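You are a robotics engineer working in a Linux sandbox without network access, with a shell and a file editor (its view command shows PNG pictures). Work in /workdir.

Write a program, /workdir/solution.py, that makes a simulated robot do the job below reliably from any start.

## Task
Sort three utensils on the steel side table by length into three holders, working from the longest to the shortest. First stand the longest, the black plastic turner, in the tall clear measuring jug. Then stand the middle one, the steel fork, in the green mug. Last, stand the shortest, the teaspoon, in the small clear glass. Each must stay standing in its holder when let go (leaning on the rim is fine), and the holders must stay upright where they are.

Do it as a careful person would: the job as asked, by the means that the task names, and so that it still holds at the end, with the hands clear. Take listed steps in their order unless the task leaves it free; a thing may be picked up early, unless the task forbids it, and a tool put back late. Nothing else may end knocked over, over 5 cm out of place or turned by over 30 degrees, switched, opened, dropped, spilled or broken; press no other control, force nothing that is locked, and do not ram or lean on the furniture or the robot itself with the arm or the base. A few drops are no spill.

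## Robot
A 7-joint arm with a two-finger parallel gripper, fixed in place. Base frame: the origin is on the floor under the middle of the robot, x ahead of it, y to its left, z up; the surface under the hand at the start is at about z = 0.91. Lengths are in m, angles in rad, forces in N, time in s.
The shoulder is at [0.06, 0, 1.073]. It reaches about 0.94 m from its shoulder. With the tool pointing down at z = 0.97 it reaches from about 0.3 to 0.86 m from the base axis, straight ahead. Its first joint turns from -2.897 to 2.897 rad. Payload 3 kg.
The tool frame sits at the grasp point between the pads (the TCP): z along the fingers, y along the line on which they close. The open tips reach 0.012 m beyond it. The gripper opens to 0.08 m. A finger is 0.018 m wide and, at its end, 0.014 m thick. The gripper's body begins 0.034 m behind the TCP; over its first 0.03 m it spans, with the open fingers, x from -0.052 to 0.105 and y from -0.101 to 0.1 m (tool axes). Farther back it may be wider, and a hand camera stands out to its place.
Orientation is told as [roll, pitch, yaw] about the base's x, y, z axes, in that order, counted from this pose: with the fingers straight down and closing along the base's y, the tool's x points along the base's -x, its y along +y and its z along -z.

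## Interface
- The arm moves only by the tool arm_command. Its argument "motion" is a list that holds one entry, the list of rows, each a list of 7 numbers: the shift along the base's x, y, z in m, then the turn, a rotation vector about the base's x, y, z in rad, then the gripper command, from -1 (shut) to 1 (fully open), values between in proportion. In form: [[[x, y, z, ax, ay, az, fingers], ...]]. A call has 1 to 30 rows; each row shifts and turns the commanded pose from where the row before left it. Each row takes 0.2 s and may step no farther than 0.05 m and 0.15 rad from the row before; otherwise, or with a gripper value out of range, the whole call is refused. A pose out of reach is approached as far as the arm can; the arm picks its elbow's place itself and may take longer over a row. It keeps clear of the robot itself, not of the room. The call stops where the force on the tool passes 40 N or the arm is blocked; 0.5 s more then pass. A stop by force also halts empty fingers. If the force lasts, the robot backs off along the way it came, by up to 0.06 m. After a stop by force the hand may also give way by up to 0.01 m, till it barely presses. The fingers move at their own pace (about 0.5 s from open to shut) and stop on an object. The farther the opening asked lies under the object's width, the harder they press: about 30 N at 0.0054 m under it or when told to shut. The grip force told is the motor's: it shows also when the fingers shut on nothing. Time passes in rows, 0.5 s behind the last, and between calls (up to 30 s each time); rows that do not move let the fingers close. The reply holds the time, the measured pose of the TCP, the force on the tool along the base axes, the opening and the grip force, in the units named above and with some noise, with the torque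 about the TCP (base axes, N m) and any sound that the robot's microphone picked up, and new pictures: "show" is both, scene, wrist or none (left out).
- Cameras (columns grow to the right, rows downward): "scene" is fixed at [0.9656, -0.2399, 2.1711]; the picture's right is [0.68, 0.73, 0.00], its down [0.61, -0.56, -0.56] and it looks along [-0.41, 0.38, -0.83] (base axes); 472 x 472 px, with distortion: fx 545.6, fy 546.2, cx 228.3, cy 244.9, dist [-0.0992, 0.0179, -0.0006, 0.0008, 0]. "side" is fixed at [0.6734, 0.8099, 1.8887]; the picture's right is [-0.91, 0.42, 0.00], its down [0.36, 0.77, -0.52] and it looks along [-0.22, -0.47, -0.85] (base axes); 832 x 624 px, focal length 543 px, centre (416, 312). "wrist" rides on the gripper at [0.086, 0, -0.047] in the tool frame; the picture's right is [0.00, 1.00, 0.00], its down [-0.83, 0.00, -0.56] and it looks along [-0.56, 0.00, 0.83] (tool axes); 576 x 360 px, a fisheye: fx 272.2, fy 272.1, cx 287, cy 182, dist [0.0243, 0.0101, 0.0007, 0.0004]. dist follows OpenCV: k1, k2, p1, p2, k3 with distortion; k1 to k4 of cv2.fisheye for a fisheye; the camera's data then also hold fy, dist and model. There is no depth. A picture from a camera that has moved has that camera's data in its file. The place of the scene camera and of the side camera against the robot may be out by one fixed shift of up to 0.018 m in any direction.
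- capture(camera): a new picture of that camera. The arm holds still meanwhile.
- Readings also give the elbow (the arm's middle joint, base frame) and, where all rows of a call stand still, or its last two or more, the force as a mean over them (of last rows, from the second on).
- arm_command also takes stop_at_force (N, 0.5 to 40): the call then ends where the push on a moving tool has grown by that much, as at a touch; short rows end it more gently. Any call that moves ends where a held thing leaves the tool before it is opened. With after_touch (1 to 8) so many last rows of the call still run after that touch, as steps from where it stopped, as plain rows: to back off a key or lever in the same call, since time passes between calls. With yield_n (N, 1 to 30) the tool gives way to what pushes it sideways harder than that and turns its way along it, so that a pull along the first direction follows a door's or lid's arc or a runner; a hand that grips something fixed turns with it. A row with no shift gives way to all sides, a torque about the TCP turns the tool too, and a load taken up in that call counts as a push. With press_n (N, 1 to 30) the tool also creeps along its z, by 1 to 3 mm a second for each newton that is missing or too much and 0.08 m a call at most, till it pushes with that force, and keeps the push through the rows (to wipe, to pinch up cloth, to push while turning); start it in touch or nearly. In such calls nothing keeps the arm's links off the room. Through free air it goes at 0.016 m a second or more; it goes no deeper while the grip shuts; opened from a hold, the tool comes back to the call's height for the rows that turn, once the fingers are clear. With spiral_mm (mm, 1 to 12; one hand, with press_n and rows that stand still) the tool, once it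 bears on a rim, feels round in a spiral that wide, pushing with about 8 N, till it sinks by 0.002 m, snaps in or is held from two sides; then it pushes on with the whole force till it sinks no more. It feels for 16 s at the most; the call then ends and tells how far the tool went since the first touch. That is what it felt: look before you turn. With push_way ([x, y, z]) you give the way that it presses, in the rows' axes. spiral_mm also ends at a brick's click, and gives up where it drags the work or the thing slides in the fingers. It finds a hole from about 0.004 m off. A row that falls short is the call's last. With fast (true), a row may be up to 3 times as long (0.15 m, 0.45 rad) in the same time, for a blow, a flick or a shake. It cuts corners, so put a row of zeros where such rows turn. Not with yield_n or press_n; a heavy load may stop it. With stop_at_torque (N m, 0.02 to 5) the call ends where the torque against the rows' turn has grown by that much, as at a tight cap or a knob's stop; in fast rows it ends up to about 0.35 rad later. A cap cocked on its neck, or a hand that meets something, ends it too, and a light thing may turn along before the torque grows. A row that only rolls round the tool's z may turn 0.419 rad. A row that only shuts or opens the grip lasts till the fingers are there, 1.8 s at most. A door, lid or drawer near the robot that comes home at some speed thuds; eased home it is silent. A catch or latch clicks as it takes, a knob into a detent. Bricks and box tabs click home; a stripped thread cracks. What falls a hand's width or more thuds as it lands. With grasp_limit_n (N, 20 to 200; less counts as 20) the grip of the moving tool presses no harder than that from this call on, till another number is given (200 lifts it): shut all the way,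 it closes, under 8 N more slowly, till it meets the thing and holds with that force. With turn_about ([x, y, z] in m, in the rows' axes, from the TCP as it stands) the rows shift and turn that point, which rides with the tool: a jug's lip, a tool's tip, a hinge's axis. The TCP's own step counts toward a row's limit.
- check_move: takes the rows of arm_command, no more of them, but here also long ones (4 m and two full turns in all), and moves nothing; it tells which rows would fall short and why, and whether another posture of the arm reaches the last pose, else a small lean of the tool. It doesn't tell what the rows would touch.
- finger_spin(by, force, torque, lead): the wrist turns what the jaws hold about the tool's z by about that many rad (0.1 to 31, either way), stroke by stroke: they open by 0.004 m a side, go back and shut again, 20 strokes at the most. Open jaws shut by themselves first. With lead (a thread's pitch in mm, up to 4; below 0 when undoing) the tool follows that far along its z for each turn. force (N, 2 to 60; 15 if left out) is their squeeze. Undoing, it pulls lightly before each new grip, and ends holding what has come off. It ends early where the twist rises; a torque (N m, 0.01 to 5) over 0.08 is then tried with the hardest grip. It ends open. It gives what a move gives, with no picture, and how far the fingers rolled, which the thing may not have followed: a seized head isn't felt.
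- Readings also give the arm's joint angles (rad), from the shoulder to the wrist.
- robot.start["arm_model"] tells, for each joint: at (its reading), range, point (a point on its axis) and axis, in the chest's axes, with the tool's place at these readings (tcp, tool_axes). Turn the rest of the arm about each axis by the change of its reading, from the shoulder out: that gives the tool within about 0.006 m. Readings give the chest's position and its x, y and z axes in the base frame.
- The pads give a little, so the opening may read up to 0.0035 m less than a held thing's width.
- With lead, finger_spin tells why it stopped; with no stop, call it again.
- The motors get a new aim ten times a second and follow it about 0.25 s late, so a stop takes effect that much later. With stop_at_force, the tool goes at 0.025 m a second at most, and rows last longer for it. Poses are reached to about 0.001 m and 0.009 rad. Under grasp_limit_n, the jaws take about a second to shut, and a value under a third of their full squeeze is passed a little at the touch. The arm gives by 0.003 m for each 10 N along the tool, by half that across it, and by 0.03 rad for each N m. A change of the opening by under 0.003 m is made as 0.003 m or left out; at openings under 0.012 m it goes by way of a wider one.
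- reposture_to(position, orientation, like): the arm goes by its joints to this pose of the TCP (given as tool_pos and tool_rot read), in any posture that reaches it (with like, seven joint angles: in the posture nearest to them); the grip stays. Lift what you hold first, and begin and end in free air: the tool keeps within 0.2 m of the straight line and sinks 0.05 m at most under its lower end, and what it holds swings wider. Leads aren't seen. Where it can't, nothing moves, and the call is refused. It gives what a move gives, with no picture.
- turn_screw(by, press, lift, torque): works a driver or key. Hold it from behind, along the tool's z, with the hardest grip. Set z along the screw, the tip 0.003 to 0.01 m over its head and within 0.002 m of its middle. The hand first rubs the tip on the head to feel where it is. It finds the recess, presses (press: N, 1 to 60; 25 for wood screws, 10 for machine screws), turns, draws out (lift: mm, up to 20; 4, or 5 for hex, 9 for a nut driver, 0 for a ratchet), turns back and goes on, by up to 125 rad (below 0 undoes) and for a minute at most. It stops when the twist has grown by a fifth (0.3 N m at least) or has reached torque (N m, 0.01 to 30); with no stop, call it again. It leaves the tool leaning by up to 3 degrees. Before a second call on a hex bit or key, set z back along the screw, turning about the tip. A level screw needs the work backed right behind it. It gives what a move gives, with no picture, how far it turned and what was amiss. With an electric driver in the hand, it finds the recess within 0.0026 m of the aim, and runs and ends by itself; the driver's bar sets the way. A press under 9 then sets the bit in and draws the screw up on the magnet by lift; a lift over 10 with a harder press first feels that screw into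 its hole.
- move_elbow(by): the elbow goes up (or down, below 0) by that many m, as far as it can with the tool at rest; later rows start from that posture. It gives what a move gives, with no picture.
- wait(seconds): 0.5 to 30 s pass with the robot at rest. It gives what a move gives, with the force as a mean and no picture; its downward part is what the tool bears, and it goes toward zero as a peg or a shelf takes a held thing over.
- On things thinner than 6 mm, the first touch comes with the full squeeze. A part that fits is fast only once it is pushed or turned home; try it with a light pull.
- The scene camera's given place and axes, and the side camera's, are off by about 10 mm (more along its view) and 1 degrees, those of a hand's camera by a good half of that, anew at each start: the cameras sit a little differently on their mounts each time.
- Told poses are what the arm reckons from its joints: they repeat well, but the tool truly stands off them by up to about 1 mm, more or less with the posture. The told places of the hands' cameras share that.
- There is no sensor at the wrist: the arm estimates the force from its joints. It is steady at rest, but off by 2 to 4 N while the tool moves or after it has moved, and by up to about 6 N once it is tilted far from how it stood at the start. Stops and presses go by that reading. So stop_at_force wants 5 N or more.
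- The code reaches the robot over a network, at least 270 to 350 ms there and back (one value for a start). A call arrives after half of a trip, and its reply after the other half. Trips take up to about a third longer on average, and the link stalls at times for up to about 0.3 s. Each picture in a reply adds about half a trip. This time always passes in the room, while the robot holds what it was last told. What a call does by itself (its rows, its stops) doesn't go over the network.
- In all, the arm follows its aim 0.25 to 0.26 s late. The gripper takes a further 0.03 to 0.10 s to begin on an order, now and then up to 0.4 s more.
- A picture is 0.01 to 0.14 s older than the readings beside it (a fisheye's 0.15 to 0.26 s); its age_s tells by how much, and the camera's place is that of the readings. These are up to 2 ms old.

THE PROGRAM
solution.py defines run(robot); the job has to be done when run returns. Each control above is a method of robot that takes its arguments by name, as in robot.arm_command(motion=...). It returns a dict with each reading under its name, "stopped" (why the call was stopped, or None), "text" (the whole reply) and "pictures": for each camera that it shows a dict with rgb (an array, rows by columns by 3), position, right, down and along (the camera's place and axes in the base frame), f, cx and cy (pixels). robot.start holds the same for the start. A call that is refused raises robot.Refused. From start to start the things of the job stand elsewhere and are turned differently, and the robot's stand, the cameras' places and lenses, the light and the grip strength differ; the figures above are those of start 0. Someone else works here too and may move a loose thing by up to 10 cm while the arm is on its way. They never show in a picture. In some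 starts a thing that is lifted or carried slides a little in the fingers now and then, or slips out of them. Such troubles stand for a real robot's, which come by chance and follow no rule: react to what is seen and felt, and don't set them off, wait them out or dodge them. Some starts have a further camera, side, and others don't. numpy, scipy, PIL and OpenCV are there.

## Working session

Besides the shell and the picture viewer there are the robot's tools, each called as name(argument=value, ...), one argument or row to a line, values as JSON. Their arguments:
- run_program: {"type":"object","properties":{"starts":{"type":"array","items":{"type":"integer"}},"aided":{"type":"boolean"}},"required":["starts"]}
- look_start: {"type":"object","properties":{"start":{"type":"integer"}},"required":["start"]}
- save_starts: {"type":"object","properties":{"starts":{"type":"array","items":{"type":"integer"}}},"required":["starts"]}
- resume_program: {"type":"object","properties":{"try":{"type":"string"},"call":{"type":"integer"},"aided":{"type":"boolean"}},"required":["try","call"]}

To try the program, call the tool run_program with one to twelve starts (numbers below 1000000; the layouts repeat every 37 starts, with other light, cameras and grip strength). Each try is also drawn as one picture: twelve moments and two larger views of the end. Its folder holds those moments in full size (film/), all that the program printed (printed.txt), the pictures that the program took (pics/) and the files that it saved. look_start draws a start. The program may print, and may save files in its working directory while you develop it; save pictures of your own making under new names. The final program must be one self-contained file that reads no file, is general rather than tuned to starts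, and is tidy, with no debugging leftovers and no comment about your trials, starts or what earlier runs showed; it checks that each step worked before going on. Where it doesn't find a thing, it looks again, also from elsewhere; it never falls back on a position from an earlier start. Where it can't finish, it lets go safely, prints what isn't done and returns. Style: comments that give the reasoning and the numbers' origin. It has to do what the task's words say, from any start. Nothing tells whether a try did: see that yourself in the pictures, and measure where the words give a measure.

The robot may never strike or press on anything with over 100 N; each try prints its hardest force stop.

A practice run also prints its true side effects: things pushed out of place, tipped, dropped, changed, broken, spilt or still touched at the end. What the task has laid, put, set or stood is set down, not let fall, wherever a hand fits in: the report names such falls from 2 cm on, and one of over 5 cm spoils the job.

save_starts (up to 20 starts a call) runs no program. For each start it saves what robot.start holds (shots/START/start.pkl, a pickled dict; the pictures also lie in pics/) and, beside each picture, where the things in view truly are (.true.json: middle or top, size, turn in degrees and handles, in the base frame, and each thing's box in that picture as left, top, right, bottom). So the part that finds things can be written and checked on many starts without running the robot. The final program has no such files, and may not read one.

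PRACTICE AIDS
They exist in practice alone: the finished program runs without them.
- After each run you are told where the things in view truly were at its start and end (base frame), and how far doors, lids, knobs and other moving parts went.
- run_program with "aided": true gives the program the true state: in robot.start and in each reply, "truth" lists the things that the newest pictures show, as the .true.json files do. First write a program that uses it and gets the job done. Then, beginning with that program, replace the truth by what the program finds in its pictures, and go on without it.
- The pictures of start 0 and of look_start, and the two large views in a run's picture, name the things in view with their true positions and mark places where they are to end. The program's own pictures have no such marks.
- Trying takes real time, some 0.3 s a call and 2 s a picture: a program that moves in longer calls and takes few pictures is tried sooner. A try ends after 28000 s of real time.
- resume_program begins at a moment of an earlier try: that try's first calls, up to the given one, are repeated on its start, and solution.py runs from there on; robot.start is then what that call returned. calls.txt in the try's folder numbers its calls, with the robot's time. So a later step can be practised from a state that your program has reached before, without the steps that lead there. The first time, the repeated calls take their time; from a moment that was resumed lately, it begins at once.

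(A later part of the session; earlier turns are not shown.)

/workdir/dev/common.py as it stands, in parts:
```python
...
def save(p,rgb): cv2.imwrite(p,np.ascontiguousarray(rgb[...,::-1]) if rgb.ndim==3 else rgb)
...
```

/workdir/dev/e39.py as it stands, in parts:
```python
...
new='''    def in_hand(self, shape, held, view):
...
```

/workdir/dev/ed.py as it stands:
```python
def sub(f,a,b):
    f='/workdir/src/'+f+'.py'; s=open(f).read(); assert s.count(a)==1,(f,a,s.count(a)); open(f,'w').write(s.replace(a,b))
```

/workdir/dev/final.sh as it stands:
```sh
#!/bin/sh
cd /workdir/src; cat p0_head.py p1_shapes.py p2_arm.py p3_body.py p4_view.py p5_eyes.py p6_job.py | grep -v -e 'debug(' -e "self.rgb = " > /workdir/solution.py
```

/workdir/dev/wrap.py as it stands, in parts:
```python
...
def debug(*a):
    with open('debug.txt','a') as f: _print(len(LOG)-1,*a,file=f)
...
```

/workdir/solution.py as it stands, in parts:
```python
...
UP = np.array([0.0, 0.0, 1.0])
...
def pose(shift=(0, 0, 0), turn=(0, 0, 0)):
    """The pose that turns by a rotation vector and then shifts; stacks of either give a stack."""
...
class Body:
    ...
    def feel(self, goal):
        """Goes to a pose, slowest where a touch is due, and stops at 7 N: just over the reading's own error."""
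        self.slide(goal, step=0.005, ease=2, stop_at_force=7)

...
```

resume_program(
  try="046_start269",
  call=227,
)

```text
start 269: the program ran to its end; ended at 429 s after 0 calls; force stops 1, the hardest at 40 N; side effects: none; picture: runs/047_start269/film.png
truly, at the start (base frame, m): black turner middle [0.116, 0.358, 0.932], turned -85.0 degrees; measuring jug middle [0.618, 0.115, 0.982], turned 120.0 degrees; fork middle [0.745, 0.439, 0.921], turned 137.0 degrees; tea mug middle [0.256, 0.182, 0.957], turned -177.0 degrees; teaspoon middle [0.438, 0.727, 0.917], turned -124.0 degrees; small glass middle [0.414, 0.337, 0.95], turned 85.0 degrees
truly, at the end (base frame, m): black turner middle [0.649, 0.096, 1.009], turned -14.0 degrees; measuring jug middle [0.619, 0.115, 0.982], turned 120.0 degrees; fork middle [0.248, 0.182, 0.998], turned 3.0 degrees; tea mug middle [0.257, 0.182, 0.957], turned -177.0 degrees; teaspoon middle [0.367, 0.652, 0.917], turned 165.0 degrees; small glass middle [0.414, 0.337, 0.95], turned 85.0 degrees; greasing pad middle [0.297, 0.792, 0.942], turned 135.0 degrees; ham slice middle [0.043, 0.706, 0.956], its own corners [[0.079, 0.69, 0.956], [0.013, 0.737, 0.954], [-0.004, 0.713, 0.958], [0.055, 0.665, 0.953]], 30% lying open; ham slice middle [0.036, 0.691, 0.95], its own corners [[0.093, 0.687, 0.95], [0.03, 0.748, 0.95], [-0.024, 0.714, 0.95], [0.046, 0.633, 0.95]], 100% lying open; white dish middle [0.101, 0.407, 0.921], turned 135.0 degrees; ham slice middle [0.008, 0.659, 0.958], its own corners [[0.049, 0.637, 0.952], [-0.025, 0.693, 0.95], [-0.028, 0.688, 0.953], [0.057, 0.633, 0.955]], 28% lying open; cured ham slice middle [-0.019, 0.567, 0.953], its own corners [[-0.001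, 0.608, 0.953], [-0.06, 0.55, 0.951], [-0.038, 0.523, 0.957], [0.024, 0.583, 0.955]], 64% lying open; ham pan middle [-0.033, 0.626, 0.943], turned 133.0 degrees; drain shelf middle [-0.033, 0.626, 0.931], turned 133.0 degrees; ham slice middle [-0.034, 0.627, 0.95], its own corners [[0.026, 0.61, 0.95], [-0.04, 0.684, 0.95], [-0.091, 0.649, 0.95], [-0.029, 0.568, 0.95]], 100% lying open; ham slice middle [-0.059, 0.633, 0.959], its own corners [[-0.046, 0.621, 0.981], [-0.067, 0.637, 0.974], [-0.087, 0.621, 0.954], [-0.039, 0.609, 0.957]], 35% lying open
clock: 428.9
tool_pos: [0.3747, 0.6499, 0.924]
tool_rot: [0.003, 0.21, 2.878]
ft_force: [0.6, -0.1, 1.5]
mean force: [-0.13, -1.22, 5.52]
moment: [-0.11, -0.12, 0.12]
grip_width: 0.0218
finger_force: 0.2
joint angles: [1.162, 0.677, 0.0, 1.473, -0.251, 0.979, -1.576]
elbow: [0.164, 0.2411, 1.2679]
joints allow a turn about the tool's z of: [4.189, -2.269]
chest position: [-0.0, 0.0003, 1.073]
chest axes: [[1.0, 0.0, 0.0], [0.0, 1.0, 0.0], [0.0, 0.0, 1.0]]
stops so far: 1, the hardest at 40 N
stopped in row 1: the force on the tool passed its limit at 40 N (the readings are from after the stop); the commanded pose is now the measured one
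```

```bash
cd /workdir; cp dev/final_046.py solution.py; cmp solution.py dev/final_046.py && echo restored
```

```text
restored
```

```bash
cd /workdir/dev; python - <<'E'
from ed import sub
sub('p6_job','''            self.body.feel(down)
            debug('laid\'''','''            self.body.feel(pose(0.001 * UP) @ down)  # a little high, lest the tips scrape the table as they open
            debug('laid\'''')
E
./final.sh; cd ..; python -m py_compile solution.py && echo ok; awk 'length>120' solution.py | wc -l; grep -c -i debug solution.py; cp solution.py dev/final_048.py; diff dev/final_046.py solution.py
```

```text
ok
0
0
1602c1602
<             self.body.feel(down)
---
>             self.body.feel(pose(0.001 * UP) @ down)  # a little high, lest the tips scrape the table as they open
```

run_program(
  starts=[270,271,272,273,274,276,277,278,279,280,281,282],
)

```text
start 270: the program ran to its end; ended at 317 s after 166 calls; force stops 0; side effects: none; picture: runs/048_start270/film.png
truly, at the start (base frame, m): black turner middle [0.151, 0.323, 0.932], turned -85.0 degrees; measuring jug middle [0.554, 0.029, 0.982], turned -22.0 degrees; fork middle [0.67, 0.163, 0.921], turned -59.0 degrees; tea mug middle [0.501, 0.356, 0.957], turned -10.0 degrees; teaspoon middle [0.7, 0.482, 0.917], turned -49.0 degrees; small glass middle [0.385, 0.305, 0.95], turned 59.0 degrees; white dish middle [0.136, 0.372, 0.921], turned 135.0 degrees
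truly, at the end (base frame, m): black turner middle [0.563, 0.057, 1.014], turned 46.0 degrees; measuring jug middle [0.554, 0.029, 0.982], turned -22.0 degrees; fork middle [0.477, 0.385, 0.998], turned -76.0 degrees; tea mug middle [0.501, 0.357, 0.957], turned -10.0 degrees; teaspoon middle [0.385, 0.324, 0.975], turned -91.0 degrees; small glass middle [0.385, 0.306, 0.95], turned 59.0 degrees; white dish middle [0.136, 0.372, 0.921], turned 135.0 degrees
The turner stands in the measuring jug.
The fork stands in the green mug.
The teaspoon stands in the small glass.

start 271: the program ran to its end; ended at 437 s after 233 calls; force stops 0; side effects: none; picture: runs/048_start271/film.png
truly, at the start (base frame, m): black turner middle [0.151, 0.323, 0.932], turned -85.0 degrees; measuring jug middle [0.389, 0.068, 0.982], turned -31.0 degrees; fork middle [0.699, 0.312, 0.921], turned 166.0 degrees; tea mug middle [0.519, 0.156, 0.957], turned 49.0 degrees; teaspoon middle [0.642, 0.547, 0.917], turned 130.0 degrees; small glass middle [0.491, 0.667, 0.95], turned -11.0 degrees
truly, at the end (base frame, m): black turner middle [0.37, 0.099, 1.009], turned 105.0 degrees; measuring jug middle [0.389, 0.069, 0.982], turned -30.0 degrees; fork middle [0.481, 0.143, 0.998], turned 1.0 degrees; tea mug middle [0.519, 0.157, 0.957], turned 50.0 degrees; teaspoon middle [0.509, 0.67, 0.975], turned -168.0 degrees; small glass middle [0.492, 0.667, 0.95], turned -11.0 degrees; greasing pad middle [0.332, 0.757, 0.942], turned 135.0 degrees
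truly, parts that move: pail handle turns from 0 (shut) to 190 (open) degrees: -0 at the start, -0 to -0 on the way, -0 at the end
Trouble: the teaspoon has swung in the fingers.
The turner stands in the measuring jug.
The fork stands in the green mug.
The teaspoon stands in the small glass.

start 272: the program ran to its end; ended at 373 s after 198 calls; force stops 0; side effects: none; picture: runs/048_start272/film.png
truly, at the start (base frame, m): black turner middle [0.151, 0.394, 0.932], turned -85.0 degrees; measuring jug middle [0.545, 0.022, 0.982], turned -78.0 degrees; fork middle [0.482, 0.543, 0.921], turned 113.0 degrees; tea mug middle [0.41, 0.283, 0.957], turned -139.0 degrees; teaspoon middle [0.506, 0.67, 0.917], turned -39.0 degrees; small glass middle [0.583, 0.409, 0.95], turned -82.0 degrees
truly, at the end (base frame, m): black turner middle [0.522, 0.049, 1.009], turned 148.0 degrees; measuring jug middle [0.545, 0.022, 0.982], turned -78.0 degrees; fork middle [0.398, 0.302, 0.998], turned -19.0 degrees; tea mug middle [0.41, 0.283, 0.957], turned -139.0 degrees; teaspoon middle [0.576, 0.426, 0.976], turned -69.0 degrees; small glass middle [0.583, 0.41, 0.95], turned -82.0 degrees; kitchen roll middle [0.844, 0.207, 1.025], turned 135.0 degrees
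truly, parts that move: pail handle turns from 0 (shut) to 190 (open) degrees: -0 at the start, -0 to -0 on the way, -0 at the end
Trouble: the utensil slipped out of the fingers.
The turner stands in the measuring jug.
The fork stands in the green mug.
The teaspoon stands in the small glass.

start 273: the program ran to its end; ended at 315 s after 168 calls; force stops 0; side effects: none; picture: runs/048_start273/film.png
truly, at the start (base frame, m): black turner middle [0.186, 0.288, 0.932], turned -85.0 degrees; measuring jug middle [0.668, -0.009, 0.982], turned 103.0 degrees; fork middle [0.78, 0.134, 0.921], turned 167.0 degrees; tea mug middle [0.509, 0.396, 0.957], turned 63.0 degrees; teaspoon middle [0.628, 0.554, 0.917], turned 124.0 degrees; small glass middle [0.681, 0.405, 0.95], turned -102.0 degrees; cured ham slice middle [0.052, 0.497, 0.953], its own corners [[0.07, 0.537, 0.953], [0.01, 0.479, 0.951], [0.033, 0.453, 0.957], [0.095, 0.512, 0.955]], 64% lying open; cured ham slice middle [-0.027, 0.46, 0.958], its own corners [[-0.002, 0.462, 0.951], [-0.035, 0.483, 0.951], [-0.042, 0.465, 0.973], [-0.018, 0.452, 0.972]], 38% lying open; ham slice middle [0.009, 0.542, 0.961], its own corners [[0.026, 0.544, 0.976], [0.002, 0.568, 0.964], [-0.014, 0.523, 0.966], [0.021, 0.526, 0.969]], 46% lying open; cured ham slice middle [-0.032, 0.487, 0.96], its own corners [[0.0, 0.475, 0.966], [-0.044, 0.511, 0.968], [-0.064, 0.475, 0.958], [-0.037, 0.466, 0.975]], 54% lying open; cured ham slice middle [-0.013, 0.52, 0.956], its own corners [[0.023, 0.506, 0.954], [-0.015, 0.542, 0.966], [-0.046, 0.522, 0.953], [-0.015, 0.512, 0.968]], 37% lying open; ham slice middle [0.079, 0.588, 0.958], its own corners [[0.12, 0.566, 0.952], [0.046, 0.623,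 0.95], [0.043, 0.618, 0.953], [0.128, 0.562, 0.955]], 28% lying open; ham slice middle [0.037, 0.556, 0.95], its own corners [[0.097, 0.539, 0.95], [0.031, 0.614, 0.95], [-0.02, 0.578, 0.95], [0.042, 0.498, 0.95]], 100% lying open; ham slice middle [0.012, 0.563, 0.959], its own corners [[0.025, 0.55, 0.981], [0.003, 0.567, 0.974], [-0.017, 0.551, 0.954], [0.032, 0.538, 0.957]], 35% lying open; white dish middle [0.172, 0.337, 0.921], turned 135.0 degrees; cured ham slice middle [-0.033, 0.49, 0.95], its own corners [[0.027, 0.478, 0.95], [-0.053, 0.552, 0.95], [-0.089, 0.492, 0.95], [-0.024, 0.431, 0.95]], 100% lying open
truly, at the end (base frame, m): black turner middle [0.692, -0.04, 1.01], turned -35.0 degrees; measuring jug middle [0.669, -0.01, 0.982], turned 103.0 degrees; fork middle [0.479, 0.395, 0.998], turned -31.0 degrees; tea mug middle [0.509, 0.396, 0.957], turned 63.0 degrees; teaspoon middle [0.676, 0.423, 0.975], turned -75.0 degrees; small glass middle [0.681, 0.405, 0.95], turned -102.0 degrees; kitchen roll middle [0.964, 0.186, 1.025], turned 135.0 degrees
The turner stands in the measuring jug.
The fork stands in the green mug.
The teaspoon stands in the small glass.

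start 274: the program ran to its end; ended at 371 s after 189 calls; force stops 0; side effects: none; picture: runs/048_start274/film.png
truly, at the start (base frame, m): black turner middle [0.435, 0.122, 0.932], turned -130.0 degrees; measuring jug middle [0.465, -0.405, 0.982], turned -142.0 degrees; fork middle [0.759, -0.149, 0.921], turned -93.0 degrees; tea mug middle [0.545, -0.086, 0.957], turned 125.0 degrees; teaspoon middle [0.645, 0.094, 0.917], turned 123.0 degrees; small glass middle [0.881, -0.108, 0.95], turned -167.0 degrees; white dish middle [0.459, 0.167, 0.921], turned 90.0 degrees
truly, at the end (base frame, m): black turner middle [0.47, -0.419, 1.009], turned -108.0 degrees; measuring jug middle [0.466, -0.405, 0.982], turned -142.0 degrees; fork middle [0.531, -0.09, 0.998], turned -26.0 degrees; tea mug middle [0.545, -0.087, 0.957], turned 125.0 degrees; teaspoon middle [0.896, -0.098, 0.976], turned -154.0 degrees; small glass middle [0.881, -0.108, 0.95], turned -167.0 degrees
Trouble: the teaspoon is not where it was.
The turner stands in the measuring jug.
The fork stands in the green mug.
The teaspoon stands in the small glass.

start 276: the program ran to its end; ended at 306 s after 161 calls; force stops 0; side effects: none; picture: runs/048_start276/film.png
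truly, at the start (base frame, m): black turner middle [0.186, 0.288, 0.932], turned -85.0 degrees; measuring jug middle [0.654, -0.155, 0.982], turned -109.0 degrees; fork middle [0.763, 0.159, 0.921], turned -132.0 degrees; tea mug middle [0.435, 0.07, 0.957], turned 100.0 degrees; teaspoon middle [0.662, 0.369, 0.917], turned -131.0 degrees; small glass middle [0.452, 0.487, 0.95], turned -162.0 degrees
truly, at the end (base frame, m): black turner middle [0.681, -0.164, 1.014], turned -45.0 degrees; measuring jug middle [0.654, -0.155, 0.982], turned -109.0 degrees; fork middle [0.412, 0.054, 0.998], turned -4.0 degrees; tea mug middle [0.435, 0.07, 0.957], turned 100.0 degrees; teaspoon middle [0.435, 0.493, 0.975], turned -16.0 degrees; small glass middle [0.452, 0.487, 0.95], turned -162.0 degrees; greasing pad middle [0.368, 0.721, 0.942], turned 135.0 degrees; white dish middle [0.172, 0.337, 0.921], turned 135.0 degrees
The turner stands in the measuring jug.
The fork stands in the green mug.
The teaspoon stands in the small glass.

start 277: the program ran to its end; ended at 357 s after 190 calls; force stops 0; side effects: none; picture: runs/048_start277/film.png
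truly, at the start (base frame, m): black turner middle [0.186, 0.358, 0.932], turned -85.0 degrees; measuring jug middle [0.642, -0.027, 0.982], turned 20.0 degrees; fork middle [0.542, 0.235, 0.921], turned 30.0 degrees; tea mug middle [0.437, 0.41, 0.957], turned 87.0 degrees; teaspoon middle [0.45, 0.762, 0.917], turned 41.0 degrees; small glass middle [0.721, 0.534, 0.95], turned -57.0 degrees
truly, at the end (base frame, m): black turner middle [0.65, -0.056, 1.014], turned -47.0 degrees; measuring jug middle [0.642, -0.028, 0.982], turned 20.0 degrees; fork middle [0.437, 0.419, 0.998], turned -89.0 degrees; tea mug middle [0.437, 0.41, 0.957], turned 87.0 degrees; teaspoon middle [0.738, 0.53, 0.975], turned 163.0 degrees; small glass middle [0.721, 0.534, 0.95], turned -57.0 degrees; kitchen roll middle [0.999, 0.292, 1.025], turned 135.0 degrees
truly, parts that move: pail handle turns from 0 (shut) to 190 (open) degrees: -0 at the start, -0 to -0 on the way, -0 at the end
The turner stands in the measuring jug.
The fork stands in the green mug.
The teaspoon stands in the small glass.

start 278: the program ran to its end; ended at 604 s after 340 calls; force stops 0; side effects: none; picture: runs/048_start278/film.png
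truly, at the start (base frame, m): black turner middle [0.186, 0.358, 0.932], turned -85.0 degrees; measuring jug middle [0.689, -0.088, 0.982], turned 172.0 degrees; fork middle [0.674, 0.292, 0.921], turned 175.0 degrees; tea mug middle [0.468, 0.282, 0.957], turned -122.0 degrees; teaspoon middle [0.325, 0.623, 0.917], turned 87.0 degrees; small glass middle [0.558, 0.578, 0.95], turned 137.0 degrees
truly, at the end (base frame, m): black turner middle [0.717, -0.11, 1.009], turned -59.0 degrees; measuring jug middle [0.69, -0.088, 0.982], turned 172.0 degrees; fork middle [0.455, 0.284, 0.998], turned 29.0 degrees; tea mug middle [0.469, 0.282, 0.957], turned -122.0 degrees; teaspoon middle [0.551, 0.593, 0.976], turned -66.0 degrees; small glass middle [0.559, 0.577, 0.95], turned 137.0 degrees; greasing pad middle [0.368, 0.792, 0.942], turned 135.0 degrees
Trouble: the utensil slipped out of the fingers.
Trouble: the utensil slipped out of the fingers.
Trouble: the utensil slipped out of the fingers.
Trouble: the utensil slipped out of the fingers.
Trouble: the utensil slipped out of the fingers.
Trouble: the utensil has rolled in the fingers.
Trouble: the utensil slipped out of the fingers.
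Trouble: the utensil has rolled in the fingers.
The turner stands in the measuring jug.
The fork stands in the green mug.
The teaspoon stands in the small glass.

start 279: the program ran to its end; ended at 387 s after 205 calls; force stops 0; side effects: none; picture: runs/048_start279/film.png
truly, at the start (base frame, m): black turner middle [0.222, 0.323, 0.932], turned -85.0 degrees; measuring jug middle [0.717, 0.046, 0.982], turned 170.0 degrees; fork middle [0.789, 0.403, 0.921], turned 28.0 degrees; tea mug middle [0.394, 0.139, 0.957], turned -21.0 degrees; teaspoon middle [0.615, 0.276, 0.917], turned 147.0 degrees; small glass middle [0.484, 0.445, 0.95], turned 64.0 degrees
truly, at the end (base frame, m): black turner middle [0.745, 0.022, 1.009], turned -58.0 degrees; measuring jug middle [0.718, 0.045, 0.982], turned 170.0 degrees; fork middle [0.356, 0.13, 0.998], turned 37.0 degrees; tea mug middle [0.394, 0.139, 0.957], turned -21.0 degrees; teaspoon middle [0.469, 0.456, 0.975], turned -36.0 degrees; small glass middle [0.484, 0.445, 0.95], turned 64.0 degrees; greasing pad middle [0.403, 0.757, 0.942], turned 135.0 degrees; white dish middle [0.207, 0.372, 0.921], turned 135.0 degrees
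Trouble: the turner is not where it was.
The turner stands in the measuring jug.
The fork stands in the green mug.
The teaspoon stands in the small glass.

start 280: the program ran to its end; ended at 313 s after 172 calls; force stops 0; side effects: none; picture: runs/048_start280/film.png
truly, at the start (base frame, m): black turner middle [0.151, 0.394, 0.932], turned -85.0 degrees; measuring jug middle [0.464, 0.003, 0.982], turned 122.0 degrees; fork middle [0.609, 0.203, 0.921], turned 173.0 degrees; tea mug middle [0.419, 0.301, 0.957], turned -26.0 degrees; teaspoon middle [0.419, 0.499, 0.917], turned 63.0 degrees; small glass middle [0.573, 0.457, 0.95], turned 63.0 degrees; cured ham slice middle [0.016, 0.603, 0.953], its own corners [[0.035, 0.643, 0.953], [-0.025, 0.586, 0.951], [-0.002, 0.559, 0.957], [0.059, 0.618, 0.955]], 64% lying open; cured ham slice middle [-0.063, 0.566, 0.958], its own corners [[-0.037, 0.569, 0.951], [-0.07, 0.589, 0.951], [-0.078, 0.571, 0.973], [-0.054, 0.558, 0.972]], 38% lying open; cured ham slice middle [-0.067, 0.593, 0.96], its own corners [[-0.035, 0.581, 0.966], [-0.08, 0.617, 0.968], [-0.099, 0.581, 0.958], [-0.072, 0.572, 0.975]], 54% lying open; ham slice middle [-0.027, 0.648, 0.961], its own corners [[-0.01, 0.65, 0.976], [-0.033, 0.674, 0.964], [-0.05, 0.629, 0.966], [-0.014, 0.632, 0.969]], 46% lying open; white dish middle [0.136, 0.443, 0.921], turned 135.0 degrees; cured ham slice middle [-0.049, 0.626, 0.956], its own corners [[-0.013, 0.612, 0.954], [-0.051, 0.648, 0.966], [-0.081, 0.628, 0.953], [-0.05, 0.618, 0.968]], 37% lying open; ham slice middle [0.043, 0.694, 0.958], its own corners [[0.084, 0.672, 0.952], [0.011, 0.729, 0.95], [0.008, 0.724, 0.953], [0.093, 0.668, 0.955]], 28% lying open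; ham slice middle [0.001, 0.662, 0.95], its own corners [[0.061, 0.645, 0.95], [-0.004, 0.72, 0.95], [-0.056, 0.684, 0.95], [0.007, 0.604, 0.95]], 100% lying open; ham slice middle [-0.024, 0.669, 0.959], its own corners [[-0.011, 0.656, 0.981], [-0.032, 0.673, 0.974], [-0.052, 0.657, 0.954], [-0.004, 0.645, 0.957]], 35% lying open; cured ham slice middle [-0.068, 0.596, 0.95], its own corners [[-0.009, 0.584, 0.95], [-0.088, 0.658, 0.95], [-0.124, 0.598, 0.95], [-0.06, 0.537, 0.95]], 100% lying open
truly, at the end (base frame, m): black turner middle [0.489, 0.007, 1.009], turned 43.0 degrees; measuring jug middle [0.464, 0.003, 0.982], turned 122.0 degrees; fork middle [0.377, 0.3, 0.998], turned 15.0 degrees; tea mug middle [0.419, 0.3, 0.957], turned -26.0 degrees; teaspoon middle [0.573, 0.475, 0.975], turned -93.0 degrees; small glass middle [0.573, 0.457, 0.95], turned 63.0 degrees
The turner stands in the measuring jug.
The fork stands in the green mug.
The teaspoon stands in the small glass.

start 281: the program ran to its end; ended at 313 s after 168 calls; force stops 0; side effects: none; picture: runs/048_start281/film.png
truly, at the start (base frame, m): black turner middle [0.222, 0.394, 0.932], turned -85.0 degrees; measuring jug middle [0.595, 0.013, 0.982], turned 73.0 degrees; fork middle [0.494, 0.314, 0.921], turned 110.0 degrees; tea mug middle [0.709, 0.226, 0.957], turned 34.0 degrees; teaspoon middle [0.361, 0.67, 0.917], turned -62.0 degrees; small glass middle [0.551, 0.668, 0.95], turned -49.0 degrees; white dish middle [0.207, 0.443, 0.921], turned 135.0 degrees; cured ham slice middle [0.008, 0.566, 0.958], its own corners [[0.033, 0.569, 0.951], [0.0, 0.589, 0.951], [-0.007, 0.571, 0.973], [0.017, 0.558, 0.972]], 38% lying open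; cured ham slice middle [0.087, 0.603, 0.953], its own corners [[0.105, 0.643, 0.953], [0.046, 0.586, 0.951], [0.068, 0.559, 0.957], [0.13, 0.618, 0.955]], 64% lying open; cured ham slice middle [0.004, 0.593, 0.96], its own corners [[0.036, 0.581, 0.966], [-0.009, 0.617, 0.968], [-0.028, 0.581, 0.958], [-0.001, 0.572, 0.975]], 54% lying open
truly, at the end (base frame, m): black turner middle [0.607, -0.019, 1.009], turned -49.0 degrees; measuring jug middle [0.595, 0.013, 0.982], turned 73.0 degrees; fork middle [0.718, 0.204, 0.998], turned 151.0 degrees; tea mug middle [0.708, 0.226, 0.957], turned 34.0 degrees; teaspoon middle [0.547, 0.686, 0.975], turned -79.0 degrees; small glass middle [0.551, 0.668, 0.95], turned -49.0 degrees; greasing pad middle [0.403, 0.827, 0.942], turned 135.0 degrees
Trouble: the utensil slipped out of the fingers.
The turner stands in the measuring jug.
The fork stands in the green mug.
The teaspoon stands in the small glass.

start 282: the program ran to its end; ended at 414 s after 239 calls; force stops 0; side effects: none; picture: runs/048_start282/film.png
truly, at the start (base frame, m): black turner middle [0.186, 0.288, 0.932], turned -85.0 degrees; measuring jug middle [0.559, -0.022, 0.982], turned 149.0 degrees; fork middle [0.75, 0.266, 0.921], turned 64.0 degrees; tea mug middle [0.461, 0.197, 0.957], turned 64.0 degrees; teaspoon middle [0.448, 0.417, 0.917], turned -84.0 degrees; small glass middle [0.52, 0.511, 0.95], turned 147.0 degrees
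truly, at the end (base frame, m): black turner middle [0.575, -0.053, 1.009], turned -81.0 degrees; measuring jug middle [0.559, -0.022, 0.982], turned 149.0 degrees; fork middle [0.431, 0.196, 0.998], turned -33.0 degrees; tea mug middle [0.461, 0.197, 0.957], turned 63.0 degrees; teaspoon middle [0.507, 0.524, 0.976], turned -45.0 degrees; small glass middle [0.52, 0.511, 0.95], turned 147.0 degrees; greasing pad middle [0.368, 0.721, 0.942], turned 135.0 degrees
Trouble: the utensil slipped out of the fingers.
Trouble: the utensil slipped out of the fingers.
The turner stands in the measuring jug.
The fork stands in the green mug.
The teaspoon stands in the small glass.
```

```bash
cd /workdir/dev; cat > ends2.py <<'E'
import sys,glob
from PIL import Image, ImageDraw
ds=sorted(glob.glob(f'/workdir/runs/{sys.argv[1]}_start*'))
W,H=480,300
im=Image.new('RGB',(4*W,((len(ds)+3)//4)*H))
for k,d in enumerate(ds):
    p=Image.open(sorted(glob.glob(d+'/film/*.png'))[-1]).convert('RGB').resize((W,H))
    ImageDraw.Draw(p).text((4,4),d.split('/')[-1],fill=(255,255,0))
    im.paste(p,((k%4)*W,(k//4)*H))
im.save('/workdir/dev/ends.png')
E
python ends2.py 048
```

```text
(no output)
```

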